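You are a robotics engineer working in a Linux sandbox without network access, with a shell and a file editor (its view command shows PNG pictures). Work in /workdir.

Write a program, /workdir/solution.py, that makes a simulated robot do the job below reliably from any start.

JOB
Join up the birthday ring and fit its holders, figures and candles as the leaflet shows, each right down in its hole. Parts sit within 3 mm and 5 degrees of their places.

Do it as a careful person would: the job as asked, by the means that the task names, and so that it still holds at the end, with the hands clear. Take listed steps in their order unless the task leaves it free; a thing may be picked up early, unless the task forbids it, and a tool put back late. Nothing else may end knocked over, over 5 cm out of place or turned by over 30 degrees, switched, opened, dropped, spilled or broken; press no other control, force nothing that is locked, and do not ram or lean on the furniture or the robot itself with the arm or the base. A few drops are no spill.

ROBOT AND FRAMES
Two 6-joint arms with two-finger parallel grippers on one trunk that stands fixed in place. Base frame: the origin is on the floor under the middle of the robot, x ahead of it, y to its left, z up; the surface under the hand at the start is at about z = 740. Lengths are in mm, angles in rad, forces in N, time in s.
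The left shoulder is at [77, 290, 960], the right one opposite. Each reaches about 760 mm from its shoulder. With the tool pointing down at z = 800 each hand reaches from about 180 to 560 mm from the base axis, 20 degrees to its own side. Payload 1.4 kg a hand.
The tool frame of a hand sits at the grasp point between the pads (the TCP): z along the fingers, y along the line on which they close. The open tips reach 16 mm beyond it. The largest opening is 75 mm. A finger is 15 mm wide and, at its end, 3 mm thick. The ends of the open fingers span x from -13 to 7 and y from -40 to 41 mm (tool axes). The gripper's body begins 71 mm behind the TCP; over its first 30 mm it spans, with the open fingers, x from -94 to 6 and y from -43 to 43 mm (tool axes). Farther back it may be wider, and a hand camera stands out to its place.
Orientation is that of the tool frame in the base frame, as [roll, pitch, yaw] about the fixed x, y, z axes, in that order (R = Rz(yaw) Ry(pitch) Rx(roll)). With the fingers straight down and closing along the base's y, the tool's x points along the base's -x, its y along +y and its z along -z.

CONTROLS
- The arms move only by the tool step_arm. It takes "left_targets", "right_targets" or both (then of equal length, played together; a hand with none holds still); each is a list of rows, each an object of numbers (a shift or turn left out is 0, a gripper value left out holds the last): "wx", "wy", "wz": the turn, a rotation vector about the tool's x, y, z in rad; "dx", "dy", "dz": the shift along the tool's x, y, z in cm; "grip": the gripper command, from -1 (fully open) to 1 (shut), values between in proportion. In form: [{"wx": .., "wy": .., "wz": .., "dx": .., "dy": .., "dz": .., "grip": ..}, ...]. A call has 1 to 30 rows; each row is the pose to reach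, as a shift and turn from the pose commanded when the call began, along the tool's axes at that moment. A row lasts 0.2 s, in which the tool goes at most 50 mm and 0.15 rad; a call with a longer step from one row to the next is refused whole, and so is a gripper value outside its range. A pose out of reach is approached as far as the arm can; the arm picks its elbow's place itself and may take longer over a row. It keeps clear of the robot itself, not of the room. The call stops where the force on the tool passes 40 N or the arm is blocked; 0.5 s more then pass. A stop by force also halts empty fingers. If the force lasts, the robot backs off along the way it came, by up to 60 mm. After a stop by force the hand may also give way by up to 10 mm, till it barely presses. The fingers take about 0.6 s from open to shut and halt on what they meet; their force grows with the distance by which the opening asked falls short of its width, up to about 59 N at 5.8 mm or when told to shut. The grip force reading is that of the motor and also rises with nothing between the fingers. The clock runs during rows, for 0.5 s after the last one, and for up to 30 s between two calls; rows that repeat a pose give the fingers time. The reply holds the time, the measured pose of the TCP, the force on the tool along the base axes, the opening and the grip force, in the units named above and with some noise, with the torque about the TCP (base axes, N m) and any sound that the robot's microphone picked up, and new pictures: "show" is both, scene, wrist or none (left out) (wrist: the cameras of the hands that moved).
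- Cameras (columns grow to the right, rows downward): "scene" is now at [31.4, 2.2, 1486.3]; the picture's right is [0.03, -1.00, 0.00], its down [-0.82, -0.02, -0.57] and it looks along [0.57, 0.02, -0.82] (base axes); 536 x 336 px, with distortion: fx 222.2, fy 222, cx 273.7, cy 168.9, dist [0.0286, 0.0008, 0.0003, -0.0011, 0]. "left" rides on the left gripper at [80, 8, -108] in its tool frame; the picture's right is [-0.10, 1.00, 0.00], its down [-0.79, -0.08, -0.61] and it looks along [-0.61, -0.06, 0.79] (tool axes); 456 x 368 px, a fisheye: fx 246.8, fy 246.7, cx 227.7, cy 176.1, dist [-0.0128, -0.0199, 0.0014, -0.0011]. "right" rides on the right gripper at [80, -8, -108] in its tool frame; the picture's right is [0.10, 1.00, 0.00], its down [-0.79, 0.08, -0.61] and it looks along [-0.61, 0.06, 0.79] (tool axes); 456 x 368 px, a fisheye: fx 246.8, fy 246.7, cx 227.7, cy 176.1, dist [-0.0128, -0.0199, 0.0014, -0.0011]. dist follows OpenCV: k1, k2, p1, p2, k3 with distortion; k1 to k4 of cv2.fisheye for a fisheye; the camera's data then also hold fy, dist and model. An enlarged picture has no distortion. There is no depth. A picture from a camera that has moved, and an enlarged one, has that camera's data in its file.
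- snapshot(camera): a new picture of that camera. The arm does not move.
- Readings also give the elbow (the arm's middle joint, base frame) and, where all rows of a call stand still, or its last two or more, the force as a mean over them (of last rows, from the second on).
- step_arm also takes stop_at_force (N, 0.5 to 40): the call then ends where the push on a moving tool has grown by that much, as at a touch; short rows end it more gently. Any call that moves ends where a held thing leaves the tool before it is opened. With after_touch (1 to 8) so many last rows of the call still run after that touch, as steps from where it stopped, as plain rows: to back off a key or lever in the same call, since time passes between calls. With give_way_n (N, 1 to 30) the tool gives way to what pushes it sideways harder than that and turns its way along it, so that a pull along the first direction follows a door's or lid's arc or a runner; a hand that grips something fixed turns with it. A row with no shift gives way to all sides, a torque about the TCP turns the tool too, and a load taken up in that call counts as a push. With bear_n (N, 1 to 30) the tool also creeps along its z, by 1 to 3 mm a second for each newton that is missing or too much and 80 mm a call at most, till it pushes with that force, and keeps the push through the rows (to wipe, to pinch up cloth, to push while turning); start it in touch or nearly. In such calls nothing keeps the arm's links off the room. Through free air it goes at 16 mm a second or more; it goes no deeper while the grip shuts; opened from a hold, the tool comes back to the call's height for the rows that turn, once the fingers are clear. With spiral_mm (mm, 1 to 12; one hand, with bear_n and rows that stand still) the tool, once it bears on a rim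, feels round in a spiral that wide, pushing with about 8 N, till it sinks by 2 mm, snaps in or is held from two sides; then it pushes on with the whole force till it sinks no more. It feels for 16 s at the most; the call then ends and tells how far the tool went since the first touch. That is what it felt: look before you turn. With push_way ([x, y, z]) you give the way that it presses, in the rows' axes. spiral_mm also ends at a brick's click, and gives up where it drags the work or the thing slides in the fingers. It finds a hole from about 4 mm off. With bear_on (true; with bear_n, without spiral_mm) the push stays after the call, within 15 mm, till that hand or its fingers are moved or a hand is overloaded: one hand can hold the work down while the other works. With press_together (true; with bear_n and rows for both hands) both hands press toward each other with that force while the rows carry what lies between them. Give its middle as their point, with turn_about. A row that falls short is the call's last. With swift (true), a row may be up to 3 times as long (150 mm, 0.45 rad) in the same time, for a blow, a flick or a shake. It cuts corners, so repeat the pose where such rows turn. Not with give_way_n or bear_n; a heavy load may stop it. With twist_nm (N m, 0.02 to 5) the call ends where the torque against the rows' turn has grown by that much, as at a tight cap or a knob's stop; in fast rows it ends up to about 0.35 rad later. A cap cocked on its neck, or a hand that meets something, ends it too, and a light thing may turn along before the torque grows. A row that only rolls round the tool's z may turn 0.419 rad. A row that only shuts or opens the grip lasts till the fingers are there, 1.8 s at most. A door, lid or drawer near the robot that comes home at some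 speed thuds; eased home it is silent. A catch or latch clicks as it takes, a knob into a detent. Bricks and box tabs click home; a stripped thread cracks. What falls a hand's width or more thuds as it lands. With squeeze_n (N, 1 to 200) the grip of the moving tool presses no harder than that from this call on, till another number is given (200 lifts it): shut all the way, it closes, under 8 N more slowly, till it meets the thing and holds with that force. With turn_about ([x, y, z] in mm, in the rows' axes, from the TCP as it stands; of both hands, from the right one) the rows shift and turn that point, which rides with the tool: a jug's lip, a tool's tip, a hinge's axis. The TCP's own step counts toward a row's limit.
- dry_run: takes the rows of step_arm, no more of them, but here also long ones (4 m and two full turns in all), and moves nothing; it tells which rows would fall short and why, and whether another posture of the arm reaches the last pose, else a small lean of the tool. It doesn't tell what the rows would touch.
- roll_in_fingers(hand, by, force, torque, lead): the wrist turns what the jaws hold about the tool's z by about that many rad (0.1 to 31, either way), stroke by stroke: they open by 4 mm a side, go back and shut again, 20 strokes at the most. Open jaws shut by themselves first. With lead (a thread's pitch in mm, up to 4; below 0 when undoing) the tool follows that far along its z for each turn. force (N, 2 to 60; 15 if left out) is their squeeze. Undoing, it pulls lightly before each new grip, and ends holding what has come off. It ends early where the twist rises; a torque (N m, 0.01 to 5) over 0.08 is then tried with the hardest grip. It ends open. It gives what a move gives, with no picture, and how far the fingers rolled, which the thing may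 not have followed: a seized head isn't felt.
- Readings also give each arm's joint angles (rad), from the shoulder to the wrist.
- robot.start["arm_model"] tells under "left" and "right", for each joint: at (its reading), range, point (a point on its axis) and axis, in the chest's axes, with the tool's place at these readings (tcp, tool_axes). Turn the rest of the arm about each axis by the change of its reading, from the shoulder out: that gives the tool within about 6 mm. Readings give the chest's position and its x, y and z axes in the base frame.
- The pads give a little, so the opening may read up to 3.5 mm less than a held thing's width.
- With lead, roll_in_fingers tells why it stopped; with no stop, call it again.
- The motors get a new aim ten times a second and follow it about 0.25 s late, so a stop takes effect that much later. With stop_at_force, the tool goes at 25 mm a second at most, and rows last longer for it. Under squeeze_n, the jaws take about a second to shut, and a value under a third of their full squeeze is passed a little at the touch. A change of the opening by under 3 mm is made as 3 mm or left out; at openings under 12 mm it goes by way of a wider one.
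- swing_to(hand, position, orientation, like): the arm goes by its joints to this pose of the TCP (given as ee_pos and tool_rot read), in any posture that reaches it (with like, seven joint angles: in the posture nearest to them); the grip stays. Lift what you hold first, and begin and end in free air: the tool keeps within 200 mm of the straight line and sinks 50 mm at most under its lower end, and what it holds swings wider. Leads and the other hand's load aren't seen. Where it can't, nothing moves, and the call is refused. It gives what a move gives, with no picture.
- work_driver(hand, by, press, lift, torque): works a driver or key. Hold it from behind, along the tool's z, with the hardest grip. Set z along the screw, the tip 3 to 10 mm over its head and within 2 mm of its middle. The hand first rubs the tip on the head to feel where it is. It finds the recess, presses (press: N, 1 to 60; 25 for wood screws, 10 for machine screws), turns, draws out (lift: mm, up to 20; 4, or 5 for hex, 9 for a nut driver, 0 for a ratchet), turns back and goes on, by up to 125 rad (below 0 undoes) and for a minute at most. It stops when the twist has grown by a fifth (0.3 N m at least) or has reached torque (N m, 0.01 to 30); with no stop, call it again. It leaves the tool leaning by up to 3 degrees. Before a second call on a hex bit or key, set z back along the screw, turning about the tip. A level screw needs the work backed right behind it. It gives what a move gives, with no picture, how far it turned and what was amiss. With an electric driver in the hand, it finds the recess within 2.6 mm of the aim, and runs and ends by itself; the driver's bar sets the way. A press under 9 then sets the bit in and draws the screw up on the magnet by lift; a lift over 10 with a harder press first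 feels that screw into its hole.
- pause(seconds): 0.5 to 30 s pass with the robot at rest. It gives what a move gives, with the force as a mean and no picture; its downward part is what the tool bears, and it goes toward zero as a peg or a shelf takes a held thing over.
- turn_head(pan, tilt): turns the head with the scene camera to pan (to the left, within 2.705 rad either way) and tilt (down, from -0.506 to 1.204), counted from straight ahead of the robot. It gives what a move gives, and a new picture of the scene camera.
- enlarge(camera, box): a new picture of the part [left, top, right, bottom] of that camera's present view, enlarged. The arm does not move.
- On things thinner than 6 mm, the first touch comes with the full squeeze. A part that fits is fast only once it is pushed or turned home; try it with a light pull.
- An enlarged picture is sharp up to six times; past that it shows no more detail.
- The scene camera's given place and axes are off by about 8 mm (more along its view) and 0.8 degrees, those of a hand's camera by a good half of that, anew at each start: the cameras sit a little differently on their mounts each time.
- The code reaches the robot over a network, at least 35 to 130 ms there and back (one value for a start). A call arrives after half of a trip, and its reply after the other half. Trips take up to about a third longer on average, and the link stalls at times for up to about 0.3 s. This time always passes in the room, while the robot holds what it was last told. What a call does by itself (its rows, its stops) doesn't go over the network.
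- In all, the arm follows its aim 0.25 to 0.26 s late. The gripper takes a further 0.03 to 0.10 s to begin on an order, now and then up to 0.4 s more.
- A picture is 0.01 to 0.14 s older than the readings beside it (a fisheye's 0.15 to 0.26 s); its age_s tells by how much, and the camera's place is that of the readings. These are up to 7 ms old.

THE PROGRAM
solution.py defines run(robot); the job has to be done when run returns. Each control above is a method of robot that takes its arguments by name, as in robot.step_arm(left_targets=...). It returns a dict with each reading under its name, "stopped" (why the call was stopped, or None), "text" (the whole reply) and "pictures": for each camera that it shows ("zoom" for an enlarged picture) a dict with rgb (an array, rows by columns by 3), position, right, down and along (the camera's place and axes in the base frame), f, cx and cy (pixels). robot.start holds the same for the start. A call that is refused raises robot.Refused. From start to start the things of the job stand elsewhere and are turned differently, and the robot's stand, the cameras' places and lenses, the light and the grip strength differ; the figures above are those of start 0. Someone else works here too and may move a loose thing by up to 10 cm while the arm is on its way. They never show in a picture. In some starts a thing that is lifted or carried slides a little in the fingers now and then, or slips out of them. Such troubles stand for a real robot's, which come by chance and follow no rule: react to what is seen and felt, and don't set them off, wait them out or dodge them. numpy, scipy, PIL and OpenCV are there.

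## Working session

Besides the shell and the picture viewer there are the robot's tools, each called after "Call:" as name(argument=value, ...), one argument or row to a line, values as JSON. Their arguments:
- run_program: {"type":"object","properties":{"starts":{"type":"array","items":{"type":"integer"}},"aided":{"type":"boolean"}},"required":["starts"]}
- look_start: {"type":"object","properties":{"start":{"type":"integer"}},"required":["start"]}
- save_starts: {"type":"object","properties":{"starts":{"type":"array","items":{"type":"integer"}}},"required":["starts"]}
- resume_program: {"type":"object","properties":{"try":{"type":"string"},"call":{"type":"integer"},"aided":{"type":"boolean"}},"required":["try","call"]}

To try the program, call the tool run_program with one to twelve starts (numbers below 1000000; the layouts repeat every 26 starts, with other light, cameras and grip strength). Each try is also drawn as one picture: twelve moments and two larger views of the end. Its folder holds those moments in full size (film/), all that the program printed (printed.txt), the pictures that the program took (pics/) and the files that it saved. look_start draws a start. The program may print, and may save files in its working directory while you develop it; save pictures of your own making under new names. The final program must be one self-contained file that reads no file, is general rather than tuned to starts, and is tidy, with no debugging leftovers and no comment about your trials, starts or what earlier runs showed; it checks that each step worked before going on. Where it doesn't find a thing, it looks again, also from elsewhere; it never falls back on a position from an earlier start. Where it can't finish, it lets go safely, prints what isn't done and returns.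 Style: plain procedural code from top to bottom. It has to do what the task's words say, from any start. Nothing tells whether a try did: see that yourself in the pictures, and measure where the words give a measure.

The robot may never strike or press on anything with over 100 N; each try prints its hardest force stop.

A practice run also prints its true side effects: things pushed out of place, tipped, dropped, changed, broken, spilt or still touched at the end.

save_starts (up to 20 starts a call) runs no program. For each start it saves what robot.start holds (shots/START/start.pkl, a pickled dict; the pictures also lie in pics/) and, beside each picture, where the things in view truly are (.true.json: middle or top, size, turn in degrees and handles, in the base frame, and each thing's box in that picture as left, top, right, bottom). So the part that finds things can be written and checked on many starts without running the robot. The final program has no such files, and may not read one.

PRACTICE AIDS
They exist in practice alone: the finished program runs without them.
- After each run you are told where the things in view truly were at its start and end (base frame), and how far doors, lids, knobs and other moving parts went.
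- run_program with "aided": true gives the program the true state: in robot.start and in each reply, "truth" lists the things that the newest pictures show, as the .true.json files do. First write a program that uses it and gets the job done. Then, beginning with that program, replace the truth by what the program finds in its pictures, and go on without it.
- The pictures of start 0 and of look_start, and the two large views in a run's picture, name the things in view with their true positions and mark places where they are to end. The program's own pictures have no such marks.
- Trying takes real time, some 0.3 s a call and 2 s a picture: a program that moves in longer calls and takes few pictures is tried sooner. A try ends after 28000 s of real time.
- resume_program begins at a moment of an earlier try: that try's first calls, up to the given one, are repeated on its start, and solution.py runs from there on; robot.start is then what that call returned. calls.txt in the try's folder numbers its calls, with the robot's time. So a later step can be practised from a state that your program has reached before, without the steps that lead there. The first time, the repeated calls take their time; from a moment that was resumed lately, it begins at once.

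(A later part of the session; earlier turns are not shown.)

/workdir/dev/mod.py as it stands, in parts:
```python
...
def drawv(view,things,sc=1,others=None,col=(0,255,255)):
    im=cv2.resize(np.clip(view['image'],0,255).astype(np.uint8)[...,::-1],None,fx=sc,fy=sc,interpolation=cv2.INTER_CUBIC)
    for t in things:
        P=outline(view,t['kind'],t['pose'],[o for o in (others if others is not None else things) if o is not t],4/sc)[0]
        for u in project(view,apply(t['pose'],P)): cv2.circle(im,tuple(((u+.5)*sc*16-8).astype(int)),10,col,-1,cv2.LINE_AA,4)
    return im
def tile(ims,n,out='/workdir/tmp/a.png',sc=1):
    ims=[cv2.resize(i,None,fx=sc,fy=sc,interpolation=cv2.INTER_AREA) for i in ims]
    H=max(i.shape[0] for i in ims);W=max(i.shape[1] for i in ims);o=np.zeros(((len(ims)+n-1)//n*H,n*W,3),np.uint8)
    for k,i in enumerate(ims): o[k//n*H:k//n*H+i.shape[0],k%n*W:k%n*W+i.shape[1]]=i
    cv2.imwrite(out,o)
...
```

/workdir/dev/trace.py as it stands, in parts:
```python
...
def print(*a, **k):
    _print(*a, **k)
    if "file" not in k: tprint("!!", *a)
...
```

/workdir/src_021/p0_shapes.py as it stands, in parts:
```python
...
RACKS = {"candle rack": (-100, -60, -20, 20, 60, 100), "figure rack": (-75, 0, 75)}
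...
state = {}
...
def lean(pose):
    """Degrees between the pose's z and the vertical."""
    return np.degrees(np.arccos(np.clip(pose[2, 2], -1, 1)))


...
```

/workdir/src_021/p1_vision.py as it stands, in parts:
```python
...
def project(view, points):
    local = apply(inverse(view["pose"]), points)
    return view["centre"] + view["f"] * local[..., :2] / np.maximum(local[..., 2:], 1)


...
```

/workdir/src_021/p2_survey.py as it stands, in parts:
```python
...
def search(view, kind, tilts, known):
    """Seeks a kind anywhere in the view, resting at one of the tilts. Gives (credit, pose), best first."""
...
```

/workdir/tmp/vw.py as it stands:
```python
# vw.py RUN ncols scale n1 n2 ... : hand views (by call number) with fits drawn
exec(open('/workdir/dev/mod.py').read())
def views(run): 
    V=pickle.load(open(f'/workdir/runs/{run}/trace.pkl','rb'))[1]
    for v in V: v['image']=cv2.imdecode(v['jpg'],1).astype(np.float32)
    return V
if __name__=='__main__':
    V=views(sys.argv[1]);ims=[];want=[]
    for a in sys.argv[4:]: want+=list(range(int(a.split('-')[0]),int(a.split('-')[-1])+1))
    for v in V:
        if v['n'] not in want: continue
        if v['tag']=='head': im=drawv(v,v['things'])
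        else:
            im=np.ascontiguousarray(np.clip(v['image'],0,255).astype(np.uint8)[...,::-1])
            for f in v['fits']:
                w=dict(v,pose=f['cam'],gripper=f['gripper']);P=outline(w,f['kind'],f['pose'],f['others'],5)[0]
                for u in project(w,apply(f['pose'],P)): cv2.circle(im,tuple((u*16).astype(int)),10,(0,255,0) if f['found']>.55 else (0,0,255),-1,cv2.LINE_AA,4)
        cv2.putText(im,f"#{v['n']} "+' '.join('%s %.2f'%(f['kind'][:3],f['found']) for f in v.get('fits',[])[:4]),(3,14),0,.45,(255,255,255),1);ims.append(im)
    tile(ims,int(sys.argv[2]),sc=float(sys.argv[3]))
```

View /workdir/tmp/a.png

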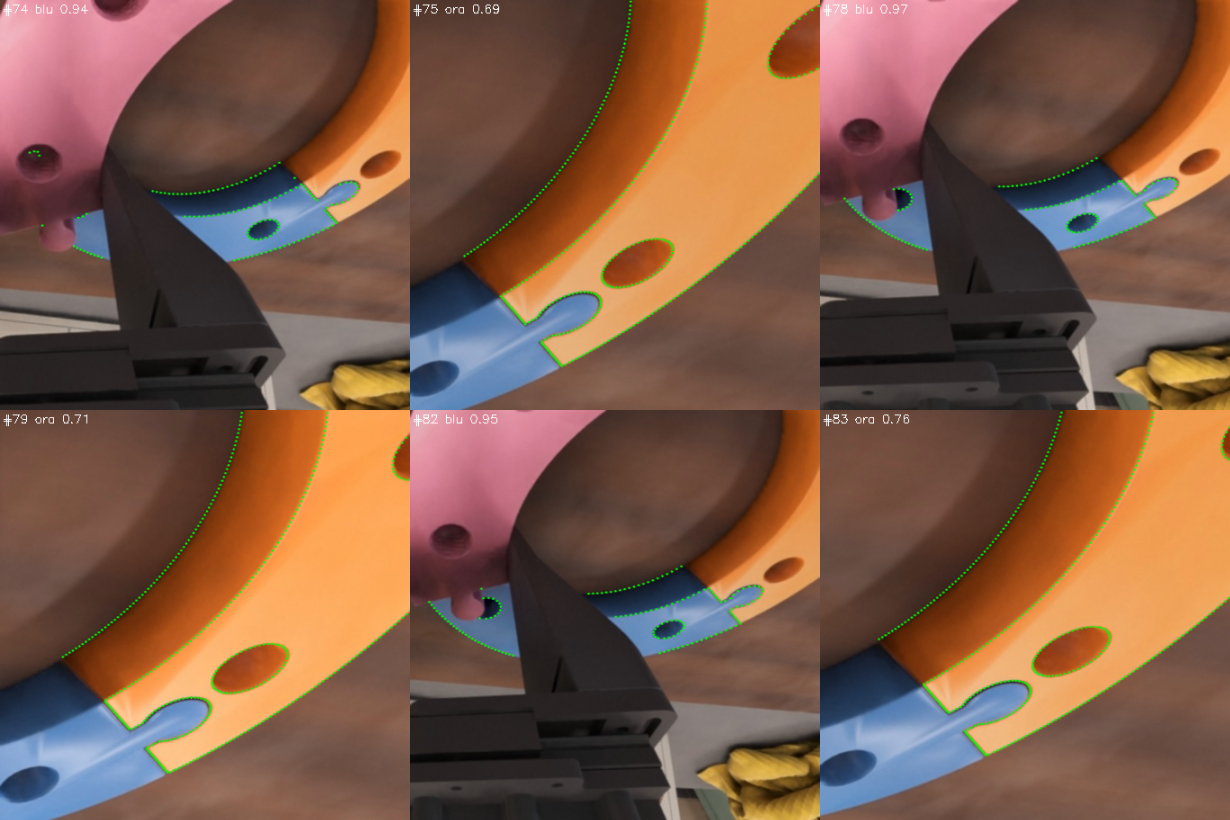

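```bash
cd /workdir && awk '/PICK #690/{f=1} f' runs/021_start63/trace.txt | grep -v "ease\|offset" | cut -c1-150 | head -42; python3 tmp/vw.py 021_start63 4 0.7 690-722
```

```text
1256.2 PICK #690 candle left [362. 187. 754.] tilt 28 cost 30.8 rest [real 3245 cpu 165]
1266.8   travel to [379. 223. 790.] err [-0.3  0.7  0. ]
1266.8    #694 see candle f=821 found 0.64 d [ 0.6 -1.   0.4  3.4  3.9 -2.4] sd [1.2 2.8 0.2 1.8 3.1 2.1]
1270.8    #696 see candle f=1046 found 0.00 d [ 0. -0. -0.  0.  0.  0.] sd [16.  16.  16.   4.2  4.1  4.5]
1279.2   travel to [278. 254. 900.] err [-0.8  0.2 -0.5]
1280.3 MATCH left True
1280.3    #700 see candle f=267 found 0.00 d [0. 0. 0. 0. 0. 0.] sd [1.  1.  6.  3.  3.  0.5]
1280.3 SEEK left candle [383. 231. 754.] True (array([361., 188., 754.]), 91)
1280.3   NOT PICKED 75.0
1280.3 PICK #700 candle left [361. 188. 754.] tilt 28 cost 30.9 rest [real 3328 cpu 193]
1318.9   travel to [379. 223. 790.] err [-0.3  0.5 -0.7]
1318.9    #704 see candle f=823 found 0.57 d [ 11.7  -9.5   3.5  -1.7 -12.3  -7.6] sd [2.4 3.9 1.  2.5 4.4 3.4]
1318.9   NOT PICKED 19.2
1318.9 PICK #704 candle left [360. 177. 754.] tilt 16 cost 17.6  [real 3368 cpu 194]
1334.0   travel to [383. 231. 804.] err [ 0.4  0.1 -0.4]
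1334.0    #708 see candle f=999 found 0.69 d [-1.9 -7.1 -3.9  5.7 16.5 -8.6] sd [0.5 1.8 0.5 0.6 1.2 1.2]
1334.0   NOT PICKED 19.2
1334.0 PICK #708 candle left [366. 193. 754.] tilt 10 cost 23.3  [real 3411 cpu 221]
1365.7   travel to [386. 237. 806.] err [-0.7 -0.3 -1.1]
1365.7    #711 see candle f=862 found 0.97 d [-12.7   6.   -0.8  -3.4  -5.9  -0.2] sd [4.9 9.1 0.  0.4 0.8 0.8]
1365.7   NOT PICKED 19.2
1365.7 PICK #711 candle left [363. 188. 754.] tilt 30 cost 33.3 rest [real 3472 cpu 249]
1408.3   travel to [380. 223. 791.] err [-0.4 -0.1  1.1]
1408.3    #715 see candle f=819 found 0.62 d [ 2.6  7.3  0.3  1.5  2.8 -1.3] sd [2.1 5.2 0.2 1.7 2.9 2. ]
1412.6    #717 see candle f=1045 found 0.00 d [-0. -0.  0.  0.  0.  0.] sd [16.  16.  16.5  7.6  7.2  4.6]
1420.9   travel to [278. 253. 900.] err [ 0.8 -0.5 -0.1]
1422.1 MATCH left True
1422.1    #721 see candle f=267 found 0.00 d [0. 0. 0. 0. 0. 0.] sd [1.  1.  6.  3.  3.  0.5]
1422.1 SEEK left candle [383. 230. 754.] True (array([361., 188., 754.]), 92)
1422.1   NOT PICKED 75.0
1422.1 PICK #721 candle left [361. 188. 754.] tilt 27 cost 37.4 rest [real 3559 cpu 272]
1455.8   travel to [372. 209. 790.] err [0.3 0.  0.9]
1455.8    #725 see candle f=979 found 0.57 d [ 5.4 -2.2  5.3  5.7  2.6  2.2] sd [ 6.4 14.3  1.1  2.4  3.9  4. ]
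1460.3    #727 see candle f=1228 found 0.73 d [ 0.6 -0.6  2.2  2.4 -1.1  0.3] sd [ 6.7 15.   1.5  2.9  6.7  4.5]
1466.2   picked 10.4
1466.2 PLACE #729 candle [323. -53. 754.] tilt 30 [real 3610 cpu 274]
1476.2   travel to [343. -64. 785.] err [ 0.3  0.6 -0.7]
1476.2    #732 see candle f=1217 found 0.87 d [ 2.9  1.  -3.2 -2.7  4.  -1.8] sd [3.1 1.9 0.2 0.4 0.3 0.4]
1480.1    #734 see candle f=1196 found 0.98 d [ 1.4  1.2 -0.1 -0.2  0.1  0.3] sd [3.4 2.  0.1 0.3 0.2 0.2]
1495.4    #741 see candle f=1098 found 0.94 d [-0.5 -0.9 -0.1  1.3  2.7 -0.5] sd [2.6 1.5 0.  0.2 0.1 0.2]
1495.4   placed; done: False off [191.57 -11.96] lean 90.0
1504.8 PICK #744 candle right [326. -53. 754.] tilt -24 cost 11.9  [real 3710 cpu 275]
```

View /workdir/tmp/a.png

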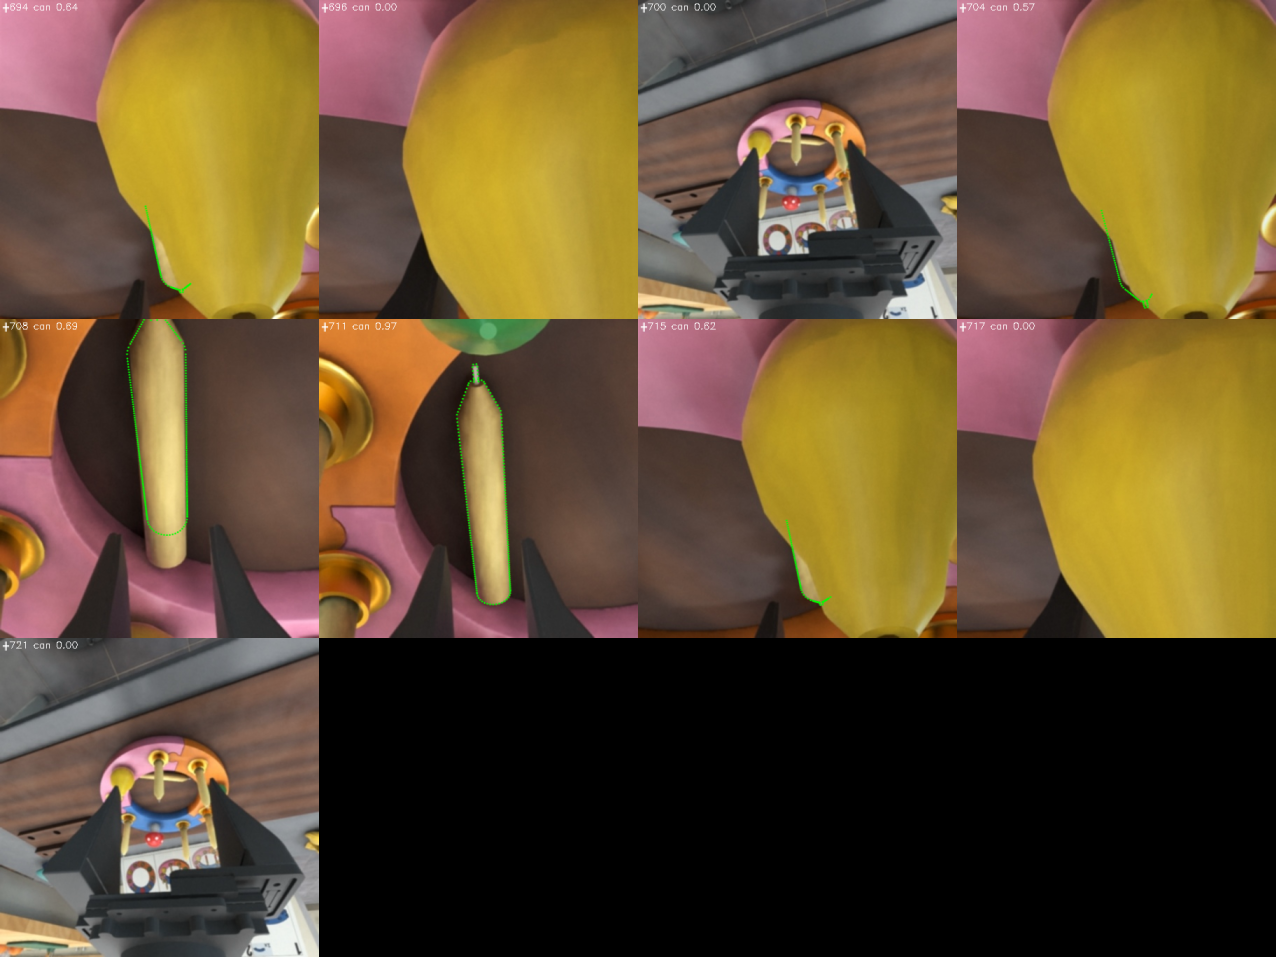

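```bash
cd /workdir && awk '/DROP .*candle/{f=1} f' runs/021_start58/trace.txt | grep -E "DROP|!!|SURVEY|PICK|SEEK.*True|RAKE" | cut -c1-170 | head -30; python3 - <<'E'
exec(open('/workdir/tmp/vw.py').read().split("if __name__")[0])
V=[v for v in views('021_start58') if v['tag']=='head'];H=V[-3];state.update(H['world']);c=project(H,(551,283,746)).astype(int)-(200,130)
v=dict(H,image=H['image'][c[1]:c[1]+300,c[0]:c[0]+400],centre=H['centre']-c);tile([drawv(v,[],1.5),drawv(v,H['things'],1.5)],2);print(H['world'])
E
```

```text
 800.1 DROP ('candle', 0) [444. 272. 833.]
 803.0 !! Trying again: test drop candle
 804.5 !! Trying again: the candle slipped out of the fingers
 812.7 SURVEY 20 missing ['candle'] can(477,-75,748/0) can(477,-35,748/0) can(477,6,748/0) can(477,-115,748/0) can(477,46,748/0) can(425,310,772/98) [real 1949 cpu 112]
 812.7 PICK #489 candle left [425. 310. 772.] tilt 6 cost 23.3 rest [real 1956 cpu 119]
 848.5 SEEK left candle [465. 293. 766.] True (array([430., 312., 772.]), 63)
 848.5   NOT PICKED 74.8
 848.5 PICK #497 candle left [430. 312. 772.] tilt 26 cost 21.4 rest [real 2010 cpu 136]
 881.3 SEEK left candle [452. 279. 792.] True (array([476., 292., 754.]), 76)
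 881.3   NOT PICKED 74.8
 881.3 PICK #505 candle left [477.  46. 748.] tilt 15 cost 0.4  [real 2049 cpu 140]
 932.7 PICK #531 candle left [477. -35. 748.] tilt 25 cost 0.9  [real 2206 cpu 143]
 983.4 PICK #558 candle left [477.   6. 748.] tilt 20 cost 0.4  [real 2382 cpu 147]
1030.8 PICK #585 candle left [477. -75. 748.] tilt 25 cost 2.3  [real 2556 cpu 152]
1089.2 PICK #615 candle right [ 477. -115.  748.] tilt 29 cost 1.8  [real 2744 cpu 156]
1157.3 PICK #644 candle left [476. 292. 754.] tilt 13 cost 19.5 rest [real 2957 cpu 173]
1174.2 SEEK left candle [505. 261. 764.] True (array([554., 221., 747.]), 89)
1174.2   NOT PICKED 75.0
1174.2 !! Trying again: there is no way to move the candle
1193.5 SURVEY 20 missing ['candle'] can(253,293,766/0) [real 3022 cpu 192]
1193.5 PICK #667 candle left [253. 293. 766.] tilt 5 cost 0.1  [real 3022 cpu 193]
1262.3 SURVEY 20 missing ['candle'] can(547,216,746/87) [real 3248 cpu 208]
1262.3 RAKE #711 candle left [547. 216. 746.] [ 0. 48.  0.]
1321.2 SURVEY 20 missing ['candle'] can(546,311,746/88) [real 3361 cpu 224]
1321.2 RAKE #738 candle left [546. 311. 746.] [ -0. -48.   0.]
1369.6 SURVEY 20 missing ['candle'] can(547,302,746/84) [real 3429 cpu 234]
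1369.6 PICK #762 candle left [547. 302. 746.] tilt 19 cost 22.5  [real 3432 cpu 237]
1396.9 SEEK left candle [544. 258. 751.] True (array([549., 263., 746.]), 90)
1396.9   NOT PICKED 74.8
1396.9 RAKE #770 candle left [549. 263. 746.] [ 0. 48.  0.]
{'board': array([[  1.  ,   0.01,   0.  , 377.41],
       [ -0.01,   1.  ,   0.  , 249.97],
       [  0.  ,   0.  ,   1.  , 748.  ],
       [  0.  ,   0.  ,   0.  ,   1.  ]]), 'board size': array([320.68, 778.37]), 'leaflet': (np.float64(-240.0), np.float64(215.0))}
```

View /workdir/tmp/a.png

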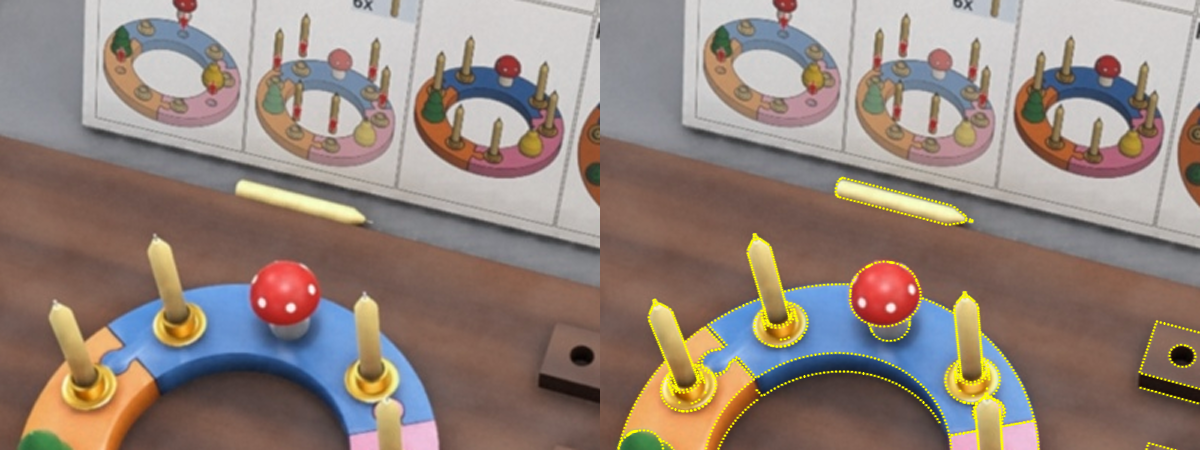

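```bash
cd /workdir && awk '/^1174.2 !!/{f=1} f' runs/021_start58/trace.txt | grep -v "ease\|offset" | cut -c1-150 | head -14; python3 - <<'E'
exec(open('/workdir/tmp/vw.py').read().split("if __name__")[0])
V=[v for v in views('021_start58') if v['tag']=='head'];print([v['n'] for v in V]);ims=[]
for H in [v for v in V if v['n'] in (489,667)]:
    state.update(H['world']);c=project(H,(380,260,746)).astype(int)-(210,260)
    v=dict(H,image=H['image'][c[1]:c[1]+420,c[0]:c[0]+420],centre=H['centre']-c);ims+=[drawv(v,[],1.4),drawv(v,H['things'],1.4)]
    print([(t['kind'][:3],*t['pose'][:3,3].round().astype(int).tolist(),int(lean(t['pose']))) for t in H['things'] if t['kind'] in ('holder','candle')])
tile(ims,2)
E
```

```text
1174.2 !! Trying again: there is no way to move the candle
1193.5 SURVEY 20 missing ['candle'] can(253,293,766/0) [real 3022 cpu 192]
1193.5 PICK #667 candle left [253. 293. 766.] tilt 5 cost 0.1  [real 3022 cpu 193]
1212.0   travel to [253. 293. 877.] err [0.1 0.4 0.4]
1212.0    #671 see candle f=915 found 0.61 d [ 0.2  0.3 -4.7  8.1 -5.8 10.4] sd [0.1 0.5 1.3 0.7 0.2 1.8]
1217.1    #673 see candle f=812 found 0.94 d [ 0.1  0.1 18.7  2.5 -1.6 -1.2] sd [0.2 0.6 3.4 2.5 0.6 2.4]
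1220.4    #675 see candle f=818 found 0.90 d [-0.   0.   2.4  0.2 -0.3  0.4] sd [ 0.1  0.7 11.3  3.   0.4  3.1]
1226.5   picked 10.9
1226.5 PLACE #677 candle [271. 222. 766.] tilt 5 [real 3067 cpu 194]
1232.7   travel to [271. 222. 857.] err [-0.3  0.2 -0.3]
1232.7    #680 see pink f=542 found 0.91 d [ 0.1  0.1  0.3 -0.5  0.6 -0.3] sd [0.2 0.1 0.  0.1 0.1 0.2]
1232.7    #681 see holder f=708 found 0.89 d [-0.   1.1 -0.   0.2  0.3 -0.3] sd [0.2 0.3 1.  0.1 0.1 0.2]
1232.7    #681 see candle f=708 found 0.93 d [-0.1 -1.4 -6.9  8.8 -3.2 -7.9] sd [0.2 0.5 2.8 0.6 0.2 1.3]
1236.9    #683 see pink f=560 found 0.91 d [ 0.1  0.1 -0.1 -0.2 -0.3  0.1] sd [0.2 0.1 0.  0.1 0.1 0.2]
[19, 165, 404, 489, 667, 711, 738, 762, 796, 851, 864, 909, 950, 970, 1032, 1093, 1116, 1139]
[('can', 477, -75, 748, 0), ('can', 477, -35, 748, 0), ('can', 477, 6, 748, 0), ('can', 477, -115, 748, 0), ('can', 477, 46, 748, 0), ('can', 425, 310, 772, 98), ('hol', 424, 192, 756, 0), ('hol', 427, 307, 756, 0), ('hol', 373, 340, 756, 0), ('hol', 272, 283, 756, 0), ('hol', 271, 222, 756, 0), ('hol', 370, 162, 756, 0)]
[('can', 425, 192, 766, 0), ('can', 427, 308, 766, 0), ('can', 374, 341, 766, 0), ('can', 273, 284, 766, 0), ('can', 371, 163, 766, 0), ('can', 253, 293, 766, 0), ('hol', 424, 192, 756, 0), ('hol', 427, 307, 756, 0), ('hol', 373, 340, 756, 0), ('hol', 272, 283, 756, 0), ('hol', 271, 222, 756, 0), ('hol', 370, 162, 756, 0)]
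```

View /workdir/tmp/a.png

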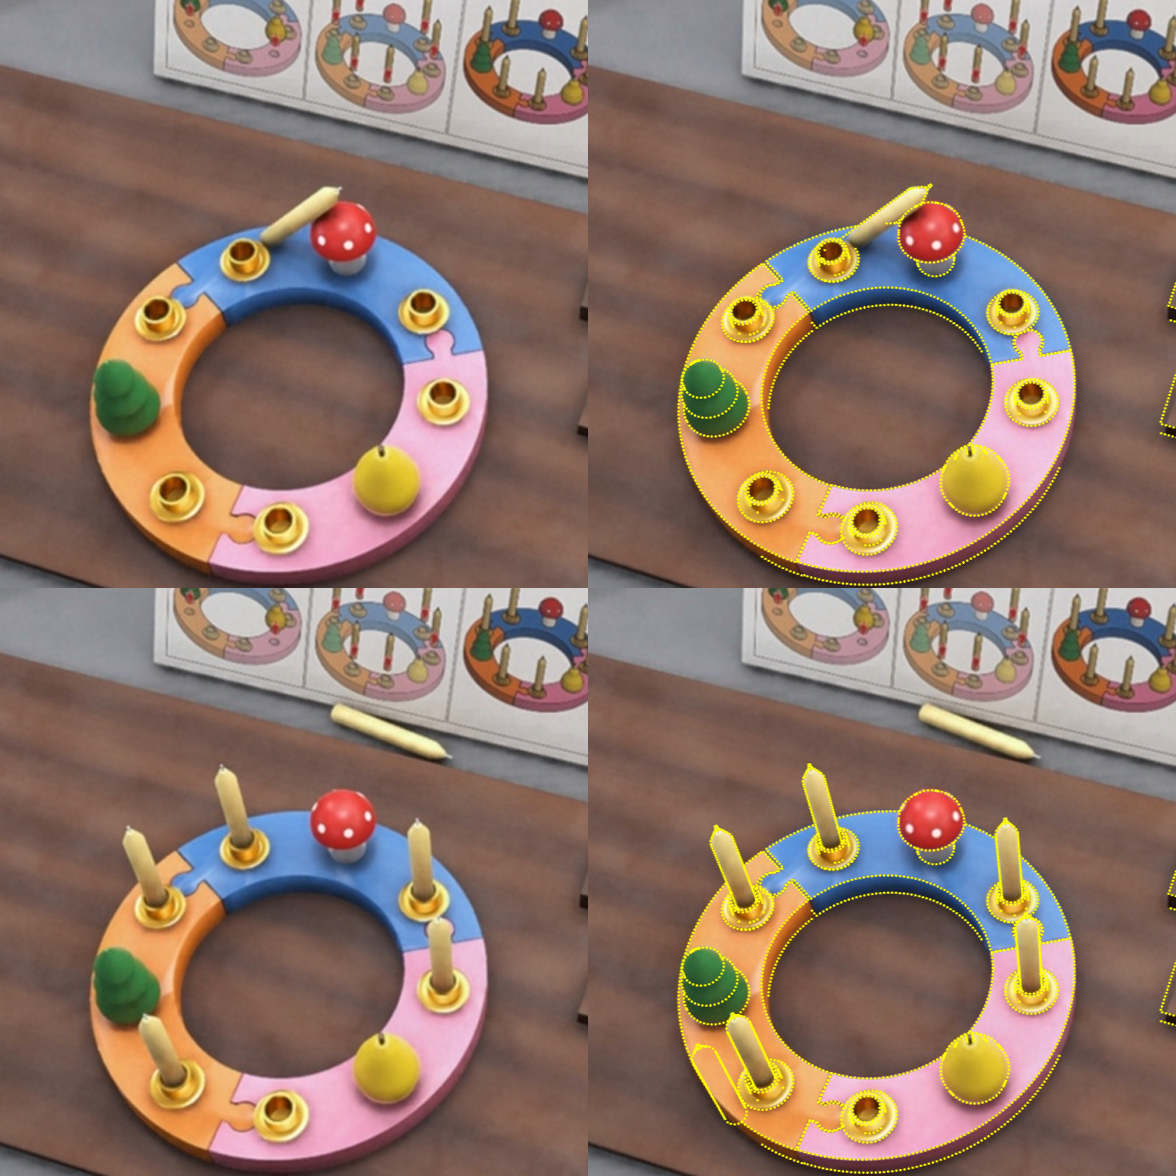

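```bash
cd /workdir && awk '/^1262.3 SURVEY/{f=1} f' runs/021_start58/trace.txt | grep -v "offset" | cut -c1-130 | head -36; python3 tmp/vw.py 021_start58 4 0.7 712-722 739-748 763-795
```

```text
1262.3 SURVEY 20 missing ['candle'] can(547,216,746/87) [real 3248 cpu 208]
1262.3 RAKE #711 candle left [547. 216. 746.] [ 0. 48.  0.]
1291.8   travel to [551. 212. 784.] err [-1.1 -0.1 -1.6]
1291.8    #716 see candle f=556 found 0.75 d [-3.4 -7.6 -2.  -0.2  2.2  1.2] sd [1.1 1.9 0.3 0.2 0.3 0.6]
1295.8   ease [  2.2   2.2 -11. ] err [ 0.   0.6 -0.5] F [-1.4, 0.3, 0.3]
1295.8    #718 see candle f=512 found 0.94 d [-1.  -6.  -0.1  2.3  9.5 -3.3] sd [1.  4.  0.2 0.2 0.4 0.6]
1299.8   ease [  2.3   8.9 -12.9] err [-0.   0.  -0.7] F [-0.4, 0.4, -0.6]
1305.9   ease [ 0.  48.   0.7] err [0.5 0.6 0.1] F [1.5, -0.2, -0.7]
1309.5   ease [-0.5 -0.6 21.9] err [-1.2  0.5 -1.9] F [-2.1, -0.5, 0.4]
1309.5   raked
1321.2 SURVEY 20 missing ['candle'] can(546,311,746/88) [real 3361 cpu 224]
1321.2 RAKE #738 candle left [546. 311. 746.] [ -0. -48.   0.]
1343.8   travel to [545. 319. 782.] err [0.7 0.4 0. ]
1343.8    #741 see candle f=579 found 1.00 d [ 0.7 -1.3  0.8  0.7 -1.6 -1. ] sd [0.8 2.6 0.  0.  0.2 0.5]
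1347.5   ease [  0.6  -2.  -14.5] err [ 1.8 -0.1  3.2] F [0.1, 0.3, 0.4]
1347.5    #743 see candle f=553 found 1.00 d [ 0.   0.   0.  -0.2  0.8 -0.3] sd [0.8 2.4 0.  0.  0.1 0.3]
1351.2   ease [ -1.9   0.9 -13.5] err [-0.4  0.1 -1.1] F [0.1, 0.2, -0.4]
1357.3   ease [  0.4 -48.1   1.1] err [-0.4 -0.1 -1.4] F [-0.5, 0.3, -0.6]
1360.9   ease [ 0.4  0.1 23.9] err [-0.4 -0.8 -0.9] F [-0.3, 0.8, 1.4]
1360.9   raked
1369.6 SURVEY 20 missing ['candle'] can(547,302,746/84) [real 3429 cpu 234]
1369.6 PICK #762 candle left [547. 302. 746.] tilt 19 cost 22.5  [real 3432 cpu 237]
1387.4   travel to [541. 230. 789.] err [-0.9 -0.1 -0.6]
1387.4    #766 see candle f=866 found 0.46 d [ 0.7  0.3  3.8  1.9 -1.8 -7.2] sd [ 0.4 15.9  1.4  0.1  0.4  0.3]
1395.8   travel to [436. 267. 900.] err [ 0.3 -0.1 -0.5]
1396.9 MATCH left True
1396.9    #770 see candle f=267 found 0.00 d [0. 0. 0. 0. 0. 0.] sd [1.  1.  6.  3.  3.  0.5]
1396.9 SEEK left candle [544. 258. 751.] True (array([549., 263., 746.]), 90)
1396.9   NOT PICKED 74.8
1396.9 RAKE #770 candle left [549. 263. 746.] [ 0. 48.  0.]
1417.6   travel to [549. 177. 780.] err [ 1.3 -0.1  1.7]
1417.6    #774 see candle f=603 found 0.99 d [-0.3 -0.   0.  -0.7 -1.1 -2.1] sd [ 0.7 16.   0.   0.   0.5  0.5]
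1421.5   ease [ -1.9  -0.9 -15.8] err [ 0.1 -0.3  0.6] F [-1.6, 0.7, 0.6]
1421.5    #776 see candle f=556 found 0.99 d [-0.1 -0.  -1.2  1.   1.3  0.2] sd [ 0.8 16.   0.1  0.   0.5  0.5]
1425.0   ease [ -0.    1.6 -10.3] err [-0.1 -0.4 -0.2] F [-2.3, 1.2, -0.3]
1431.2   ease [ 0.1 48.4  0.2] err [ 0.7 -0.5  2.2] F [-1.2, 0.0, 0.1]
```

View /workdir/tmp/a.png

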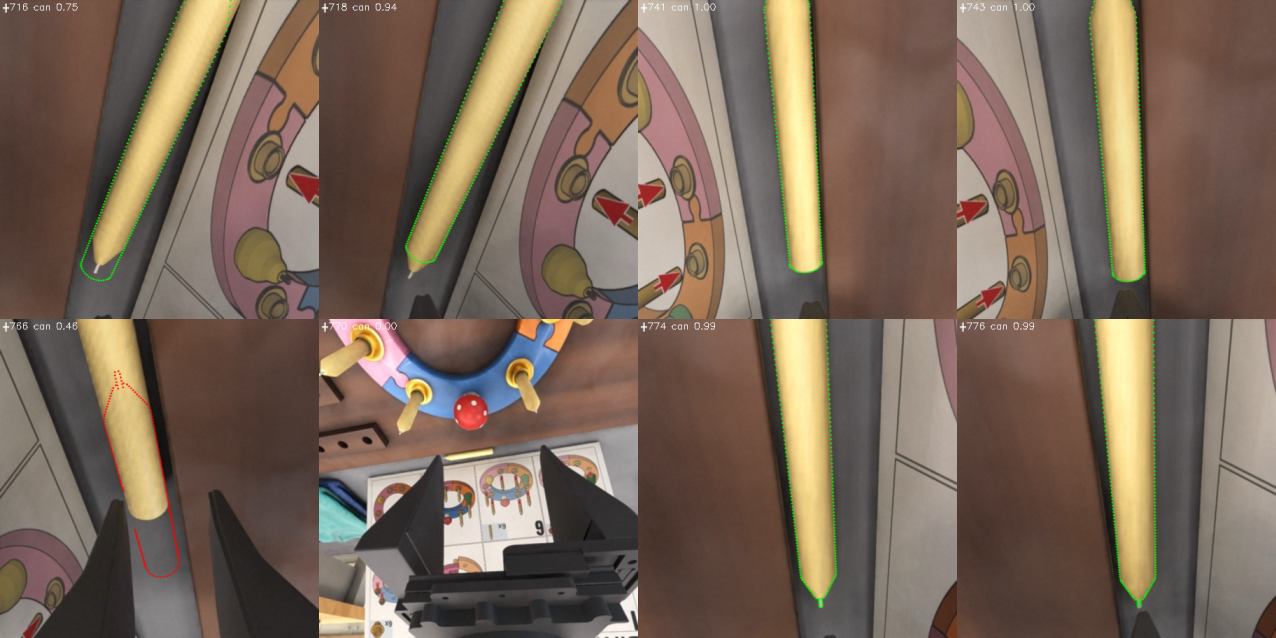

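```bash
cd /workdir && python3 - <<'E'
import glob,re,numpy as np
T=[];E=[]
for d in sorted(glob.glob('runs/02[01]_*')):
    if d.endswith(('021_start38','021_start44')): continue
    for l in open(d+'/trace.txt'):
        m=re.search(r'(travel to|ease) \[\s*([-\d.]+)\s+([-\d.]+)\s+([-\d.]+)\s*\] err \[\s*([-\d.]+)\s+([-\d.]+)\s+([-\d.]+)',l)
        if m:
            e=np.linalg.norm([float(m.group(i)) for i in (5,6,7)])
            if m.group(1)=='ease':
                if float(m.group(4))>15 or float(m.group(4))<-14: E.append(e)
                if e>7 and (float(m.group(4))>15 or float(m.group(4))<-14): print(d,l[:100].rstrip())
            else:
                T.append(e)
                if e>7: print(d,l[:100].rstrip())
print(len(T),np.percentile(T,[50,90,99,100]).round(1),len(E),np.percentile(E,[50,90,99,100]).round(1))
E
for d in runs/021_*; do echo == $d; grep -E "DROP|SEEK.*True|NOT PICKED|MATCH.*False|did not stay|STOPPED" $d/trace.txt | cut -c1-110 | head -7; done 2>&1 | grep -v "DROP" | head -50
```

```text
runs/020_start27   92.4   ease [ 0.8  0.6 24.2] err [-3.  -1.4 -6.6] F [3.3, 1.3, -1.6]
runs/020_start37 1142.8   travel to [479. 283. 858.] err [ -2.2   5.9 -12.9]
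runs/020_start37 1263.5   ease [ -0.8   0.3 -17.9] err [ 1.5 -1.1 16.9] F [-1.6, -1.0, 5.2]
runs/020_start37 1289.9   ease [ -1.5   0.8 -17.2] err [ 1.3 -0.4 16.8] F [-2.3, 0.0, 9.6]
runs/020_start37 1335.5   travel to [491. 272. 849.] err [ -7.6   2.3 -11.5]
runs/020_start42  122.3   ease [-0.2  0.7 22.9] err [ -4.4  -3.9 -10.5] F [1.9, 1.0, -2.0]
runs/021_start39   98.8   ease [ 0.5 -0.2 24.6] err [-3.3 -2.4 -7.1] F [1.6, 1.5, -1.6]
runs/021_start58 2172.5   ease [ -1.1  -2.8 -14.4] err [ 0.8  2.8 12.5] F [0.2, 0.8, 4.0]
runs/021_start63  132.3   ease [ 0.1  0.2 23.6] err [-3.9 -2.5 -6.4] F [-0.7, 0.9, -1.2]
889 [ 1.   2.2  4.5 14.4] 1096 [ 1.1  2.7  5.3 17. ]
== runs/021_start38
== runs/021_start39
 751.9 SEEK left toadstool [321.  22. 764.] True (array([306.,  -2., 756.]), 72)
 751.9   NOT PICKED 74.9
 779.2 SEEK left toadstool [321.  22. 764.] True (array([306.,  -2., 757.]), 72)
 779.2   NOT PICKED 74.9
== runs/021_start43
== runs/021_start44
 430.5 SEEK left holder [365.  91. 760.] True (array([356.,  85., 754.]), 64)
 430.5   NOT PICKED 74.9
 740.9 STOPPED step_arm stopped in row 1 (left hand): the held thing left the tool; the commanded pose is now 
 775.6 SEEK left pear [314. 188. 790.] True (array([220., 207., 775.]), 109)
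 824.8 SEEK left pear [240. 156. 782.] True (array([220., 148., 774.]), 109)
== runs/021_start45
 735.3 !! Trying again: the fir did not stay where it was put
1227.6   NOT PICKED 35.9
== runs/021_start47
 344.6 SEEK left pink [371. 450. 758.] True (array([354., 483., 748.]), 0)
 344.6   NOT PICKED 74.9
 874.2 !! Trying again: the toadstool did not stay where it was put
== runs/021_start58
 848.5 SEEK left candle [465. 293. 766.] True (array([430., 312., 772.]), 63)
 848.5   NOT PICKED 74.8
 881.3 SEEK left candle [452. 279. 792.] True (array([476., 292., 754.]), 76)
 881.3   NOT PICKED 74.8
== runs/021_start62
 719.0 SEEK left candle [520. 105. 808.] True (array([505., 116., 764.]), 0)
 719.0   NOT PICKED 75.1
 777.9   NOT PICKED 36.0
== runs/021_start63
 693.4 STOPPED step_arm stopped in row 5 (left hand): the held thing left the tool; the commanded pose is now 
 728.2 SEEK left pear [340. 170. 790.] True (array([252., 160., 774.]), 109)
 744.2 SEEK left pear [284. 156. 763.] True (array([275.,  97., 774.]), 106)
 744.2   NOT PICKED 75.0
 792.5 !! Trying again: the pear did not stay where it was put
```

```bash
cd /workdir && cat tmp/pl3.py | head -12; cat tmp/sv3.py; cat tmp/sv2.py; for s in 62 47; do grep -B3 -A3 -E "SEEK left (candle \[520|pink)" runs/021_start$s/trace.txt | cut -c1-150; done
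```

```text
exec(open('/workdir/dev/mod.py').read())
def world(run,i=-1):
    L,V,A=pickle.load(open(f'/workdir/runs/{run}/trace.pkl','rb'))
    H=[v for v in V if v['tag']=='head'][i]
    state.update(H['world']);state['things']=[dict(t) for t in H['things']];state['busy hand']='left'
    for h in SIDES: state[h]=A[h]
    H['image']=cv2.imdecode(H['jpg'],1).astype(np.float32)
    return H
if __name__=='__main__':
    H=world(sys.argv[1],1)
    im=drawv(H,state['things']);p=project(H,np.array([middle(t['kind'],t['pose']) for t in state['things']]));lo=np.maximum(p.min(0)-120,0).astype(int);hi=(p.max(0)+120).astype(int)
    cv2.imwrite('/workdir/tmp/a.png',im[lo[1]:hi[1],lo[0]:hi[0]])
# sv3.py RUN..: redo the later surveys, with the map shifted; list seat scores
exec(open('/workdir/tmp/pl3.py').read().split("if __name__")[0])
_q=quality;_c=confirm
def quality(*a):
    global LQ;LQ=_q(*a);return LQ
def confirm(view,kind,pose,others):
    r=_c(view,kind,pose,others)
    if kind in PIECES: Q.setdefault(kind[:3],[]).append('%d'%(100*LQ))
    return r
for run in sys.argv[1:]:
    V=pickle.load(open(f'/workdir/runs/{run}/trace.pkl','rb'))[1];n=sum(v['tag']=='head' for v in V)
    for i in range(1,min(n,4)):
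        H=world(run,i);j=[k for k,v in enumerate(V) if v['tag']=='head'][i];exp=[dict(t) for t in V[j-1]['things']];Q={}
        state['things']=take_stock(H,take_stock(H,exp))
        print(run[4:],i,len(state['things']),missing_steps()[:1],' '.join(k+':'+'/'.join(q) for k,q in Q.items()),[k for k in COUNTS if len(of_kind(k))<COUNTS[k]],[t['kind'] for t in exp if 'in hand' in t and abs(t['pose'][2,3]-755)>14],'off',max([round(float(min(np.linalg.norm(t['pose'][:2,3]-s[:2,3]) for s in seats(t['kind']))),1) for t in state['things'] if t['kind'] in PIECES]),flush=True)
# sv2.py: first survey on saved head views; prints the scores at the margin
exec(open('/workdir/tmp/cast.py').read().split("if  __name__")[0])
cv2.setNumThreads(1);_s=search
def search(view,kind,tilts,known):
    global GOOD_MATCH
    GOOD_MATCH=0.35;r=_s(view,kind,tilts,known);GOOD_MATCH=0.55;o=[];sel=list(known)
    for q,p in r:
        if is_new(view,kind,p,sel): o.append(q);sel.append(dict(kind=kind,pose=p))
    n=COUNTS[kind]-len(of_kind(kind,known));Q.append(f"{kind[:3]}{'L' if tilts[0] else ''}:"+'/'.join('%d'%(100*q) for q in o[max(0,n-(3 if kind=='holder' else 1)):n+1]));return [x for x in r if x[0]>GOOD_MATCH]
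for i,(st,v) in enumerate(views()):
    if i%2!=int(sys.argv[1]): continue
    Q=[];old=state['things'];T=take_stock(v,[t for t in old if t['kind'] in PIECES or t['kind'] in RACKS])
    print(st,len(T),' '.join(Q),[(t['kind'],middle(t['kind'],t['pose']).round(),int(lean(t['pose']))) for t in T if is_new(v,t['kind'],t['pose'],old)] or '',flush=True)
 719.0    #414 see candle f=267 found 0.00 d [0. 0. 0. 0. 0. 0.] sd [1.  1.  6.  3.  3.  0.5]
 719.0    #414 see candle f=267 found 0.29 d [-1.8  2.1 -2.3 -4.1  2.1  0.1] sd [0.3 0.3 4.  0.3 0.2 0.5]
 719.0    #414 see candle f=267 found 0.00 d [0. 0. 0. 0. 0. 0.] sd [1.  1.  6.  3.  3.  0.5]
 719.0 SEEK left candle [520. 105. 808.] True (array([505., 116., 764.]), 0)
 719.0   NOT PICKED 75.1
 719.0 PICK #414 candle left [527. 142. 748.] tilt 15 cost 0.5  [real 1860 cpu 81]
 730.1   travel to [527. 142. 859.] err [-0.6 -1.7  0.5]
 343.8   travel to [274. 403. 900.] err [ 0.2  0.4 -0.4]
 344.6 MATCH left True
 344.6    #225 see pink f=267 found 0.79 d [ 0.   0.4  0.7 -0.5 -0.   0.4] sd [2.9 2.1 1.2 2.1 1.9 2.6]
 344.6 SEEK left pink [371. 450. 758.] True (array([354., 483., 748.]), 0)
 344.6   NOT PICKED 74.9
 344.6 PICK #225 pink left [354. 483. 748.] tilt 5 cost 1.9  [real 1004 cpu 81]
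 355.2   travel to [305. 408. 796.] err [-0.2  0.3  0.1]
```

```bash
cd /workdir && awk '$1>=690 && $1<=790' runs/021_start62/trace.txt | grep -E "!!|SURVEY|PICK|SEEK|see candle|placed" | cut -c1-210 | head -14; grep -E "PICK.*candle|placed|PLACE.*candle" runs/021_start62/trace.txt | tail -24 | cut -c1-90; awk '$1>=295 && $1<=344' runs/021_start47/trace.txt | grep -E "!!|SURVEY|PICK|SEEK|see pink|placed" | cut -c1-170; python3 tmp/vw.py 021_start62 4 0.7 405-420
```

```text
 705.2   placed; done: True off [0. 0.] lean 0.0
 705.2 PICK #406 candle left [520. 105. 764.] tilt 20 cost 0.4  [real 1839 cpu 78]
 712.9    #410 see candle f=802 found 0.25 d [-4.6  1.5  0.7  8.8 -1.9  4.2] sd [0.2 0.6 7.3 0.5 0.3 0.8]
 719.0    #414 see candle f=267 found 0.00 d [0. 0. 0. 0. 0. 0.] sd [1.  1.  6.  3.  3.  0.5]
 719.0    #414 see candle f=267 found 0.00 d [0. 0. 0. 0. 0. 0.] sd [1.  1.  6.  3.  3.  0.5]
 719.0    #414 see candle f=267 found 0.13 d [ 0.2 -0.4 -0.1 -6.7  0.2 -0.2] sd [0.4 0.7 6.  0.4 0.2 0.5]
 719.0    #414 see candle f=267 found 0.00 d [0. 0. 0. 0. 0. 0.] sd [1.  1.  6.  3.  3.  0.5]
 719.0    #414 see candle f=267 found 0.29 d [-1.8  2.1 -2.3 -4.1  2.1  0.1] sd [0.3 0.3 4.  0.3 0.2 0.5]
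 719.0    #414 see candle f=267 found 0.00 d [0. 0. 0. 0. 0. 0.] sd [1.  1.  6.  3.  3.  0.5]
 719.0 SEEK left candle [520. 105. 808.] True (array([505., 116., 764.]), 0)
 719.0   NOT PICKED 75.1
 719.0 PICK #414 candle left [527. 142. 748.] tilt 15 cost 0.5  [real 1860 cpu 81]
 730.1    #418 see candle f=829 found 0.93 d [-0.2  0.1  1.2  0.3 -0.2  0.1] sd [ 0.1  0.4 11.4  1.   0.3  1.4]
 734.3    #420 see candle f=769 found 0.94 d [-0.   0.4 -0.  -1.1 -0.9 -1.4] sd [ 0.2  0.5 15.7  0.5  0.1  0.3]
 663.3   placed; done: True off [0. 0.] lean 0.0
 705.2   placed; done: True off [0. 0.] lean 0.0
 705.2 PICK #406 candle left [520. 105. 764.] tilt 20 cost 0.4  [real 1839 cpu 78]
 719.0 PICK #414 candle left [527. 142. 748.] tilt 15 cost 0.5  [real 1860 cpu 81]
 744.0 PLACE #424 candle [472. 366. 766.] tilt 15 [real 1911 cpu 81]
 770.4   placed; done: True off [ 0. -0.] lean 1.1
 770.4 PICK #442 candle left [505. 116. 764.] tilt 15 cost 0.1  [real 2046 cpu 84]
 777.9 PICK #445 candle left [521. 108. 764.] tilt 20 cost 0.5  [real 2056 cpu 85]
 803.6 PLACE #456 candle [419. 397. 766.] tilt 20 [real 2115 cpu 87]
 832.2   placed; done: True off [0. 0.] lean 0.3
 832.2 PICK #474 candle left [520.  57. 764.] tilt 25 cost 0.8  [real 2255 cpu 91]
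 863.0 PLACE #487 candle [472. 250. 766.] tilt 25 [real 2419 cpu 93]
 879.0 PICK #507 candle left [512. 171. 748.] tilt 9 cost 0.1  [real 2462 cpu 99]
 906.4 PLACE #515 candle [472. 249. 766.] tilt 9 [real 2497 cpu 99]
 930.8   placed; done: True off [0. 0.] lean 1.8
 930.8 PICK #533 candle left [526.  22. 748.] tilt 25 cost 1.4  [real 2632 cpu 102]
 949.0 PLACE #540 candle [319. 338. 766.] tilt 25 [real 2661 cpu 102]
 981.1   placed; done: True off [0. 0.] lean 1.5
 981.1 PICK #561 candle left [526. -18. 748.] tilt 29 cost 1.8  [real 2821 cpu 106]
1000.0 PLACE #568 candle [419. 219. 766.] tilt 29 [real 2853 cpu 107]
1026.0   placed; done: True off [0. 0.] lean 1.1
1026.0 PICK #586 candle left [526. -59. 748.] tilt 34 cost 2.5  [real 2996 cpu 110]
1044.5 PLACE #593 candle [319. 277. 766.] tilt 34 [real 3033 cpu 111]
1075.5   placed; done: True off [ 0. -0.] lean 1.0
 295.0    #195 see pink f=269 found 0.87 d [ 0.  0.  0. -0.  0.  0.] sd [0.2 0.1 0.1 0.1 0.1 0.2]
 310.5    #202 see pink f=304 found 0.90 d [-0.6  0.7 -0.  -0.4  0.2 -0.9] sd [0.2 0.1 0.1 0.1 0.1 0.2]
 310.5   placed; done: False off [266.36   0.  ] lean 0.0
 318.2 SURVEY 20 missing ['pink', 'holder', 'toadstool', 'fir', 'pear', 'candle'] pin(406,511,748/0) toa(410,-15,748/0) fir(436,-96,748/0) pea(409,60,748/0) can(485,-115,
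 318.2 PICK #218 pink left [406. 511. 748.] tilt 5 cost 1.9  [real 971 cpu 77]
 336.7    #221 see pink f=334 found 0.09 d [  0.7  -0.4  -0.3 -16.9  -1.9  -5.6] sd [0.5 0.4 0.2 0.2 0.3 0.8]
```

View /workdir/tmp/a.png

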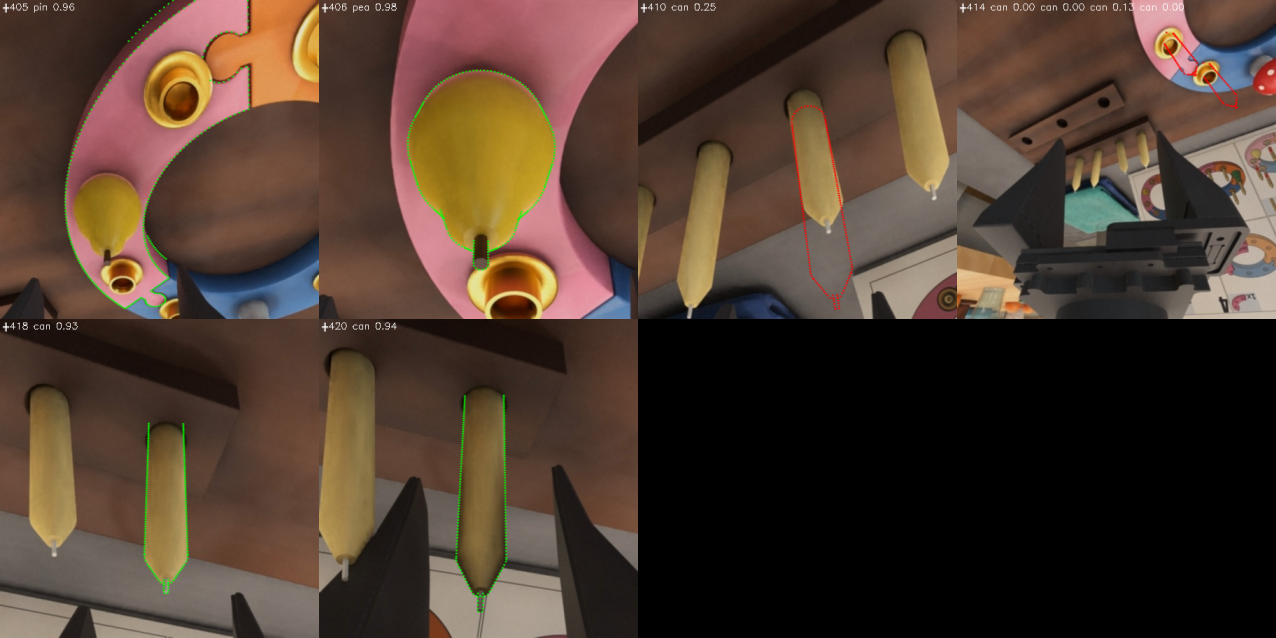

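```bash
cd /workdir && python3 - <<'E'
exec(open('/workdir/tmp/vw.py').read().split("if __name__")[0])
V=[v for v in views('021_start62') if v['tag']=='head'];print([v['n'] for v in V]);ims=[]
for H in V[:3]:
    state.update(H['world']);c=project(H,(520,40,770)).astype(int)-(180,130)
    v=dict(H,image=H['image'][c[1]:c[1]+260,c[0]:c[0]+360],centre=H['centre']-c);ims+=[drawv(v,[],1.6),drawv(v,H['things'],1.6)]
    print([(t['kind'][:3]+t['kind'][6:9],*t['pose'][:3,3].round().astype(int).tolist()) for t in H['things'] if t['kind'] in ('candle',*RACKS)])
tile(ims,2)
E
```

```text
[19, 244, 351, 507, 630]
[('can ra', 526, 42, 748), ('fig ra', 451, 42, 748), ('can', 527, 142, 748), ('can', 526, 62, 748), ('can', 526, -59, 748), ('can', 526, 22, 748), ('can', 526, -19, 748), ('can', 527, 102, 748)]
[('can ra', 526, 42, 748), ('fig ra', 451, 42, 748), ('can', 527, 142, 748), ('can', 526, 62, 748), ('can', 526, -59, 748), ('can', 526, 22, 748), ('can', 526, -18, 748), ('can', 527, 102, 748)]
[('can ra', 526, 42, 748), ('fig ra', 451, 42, 748), ('can', 527, 142, 748), ('can', 520, 57, 764), ('can', 526, -59, 748), ('can', 526, 22, 748), ('can', 526, -18, 748), ('can', 520, 105, 764)]
```

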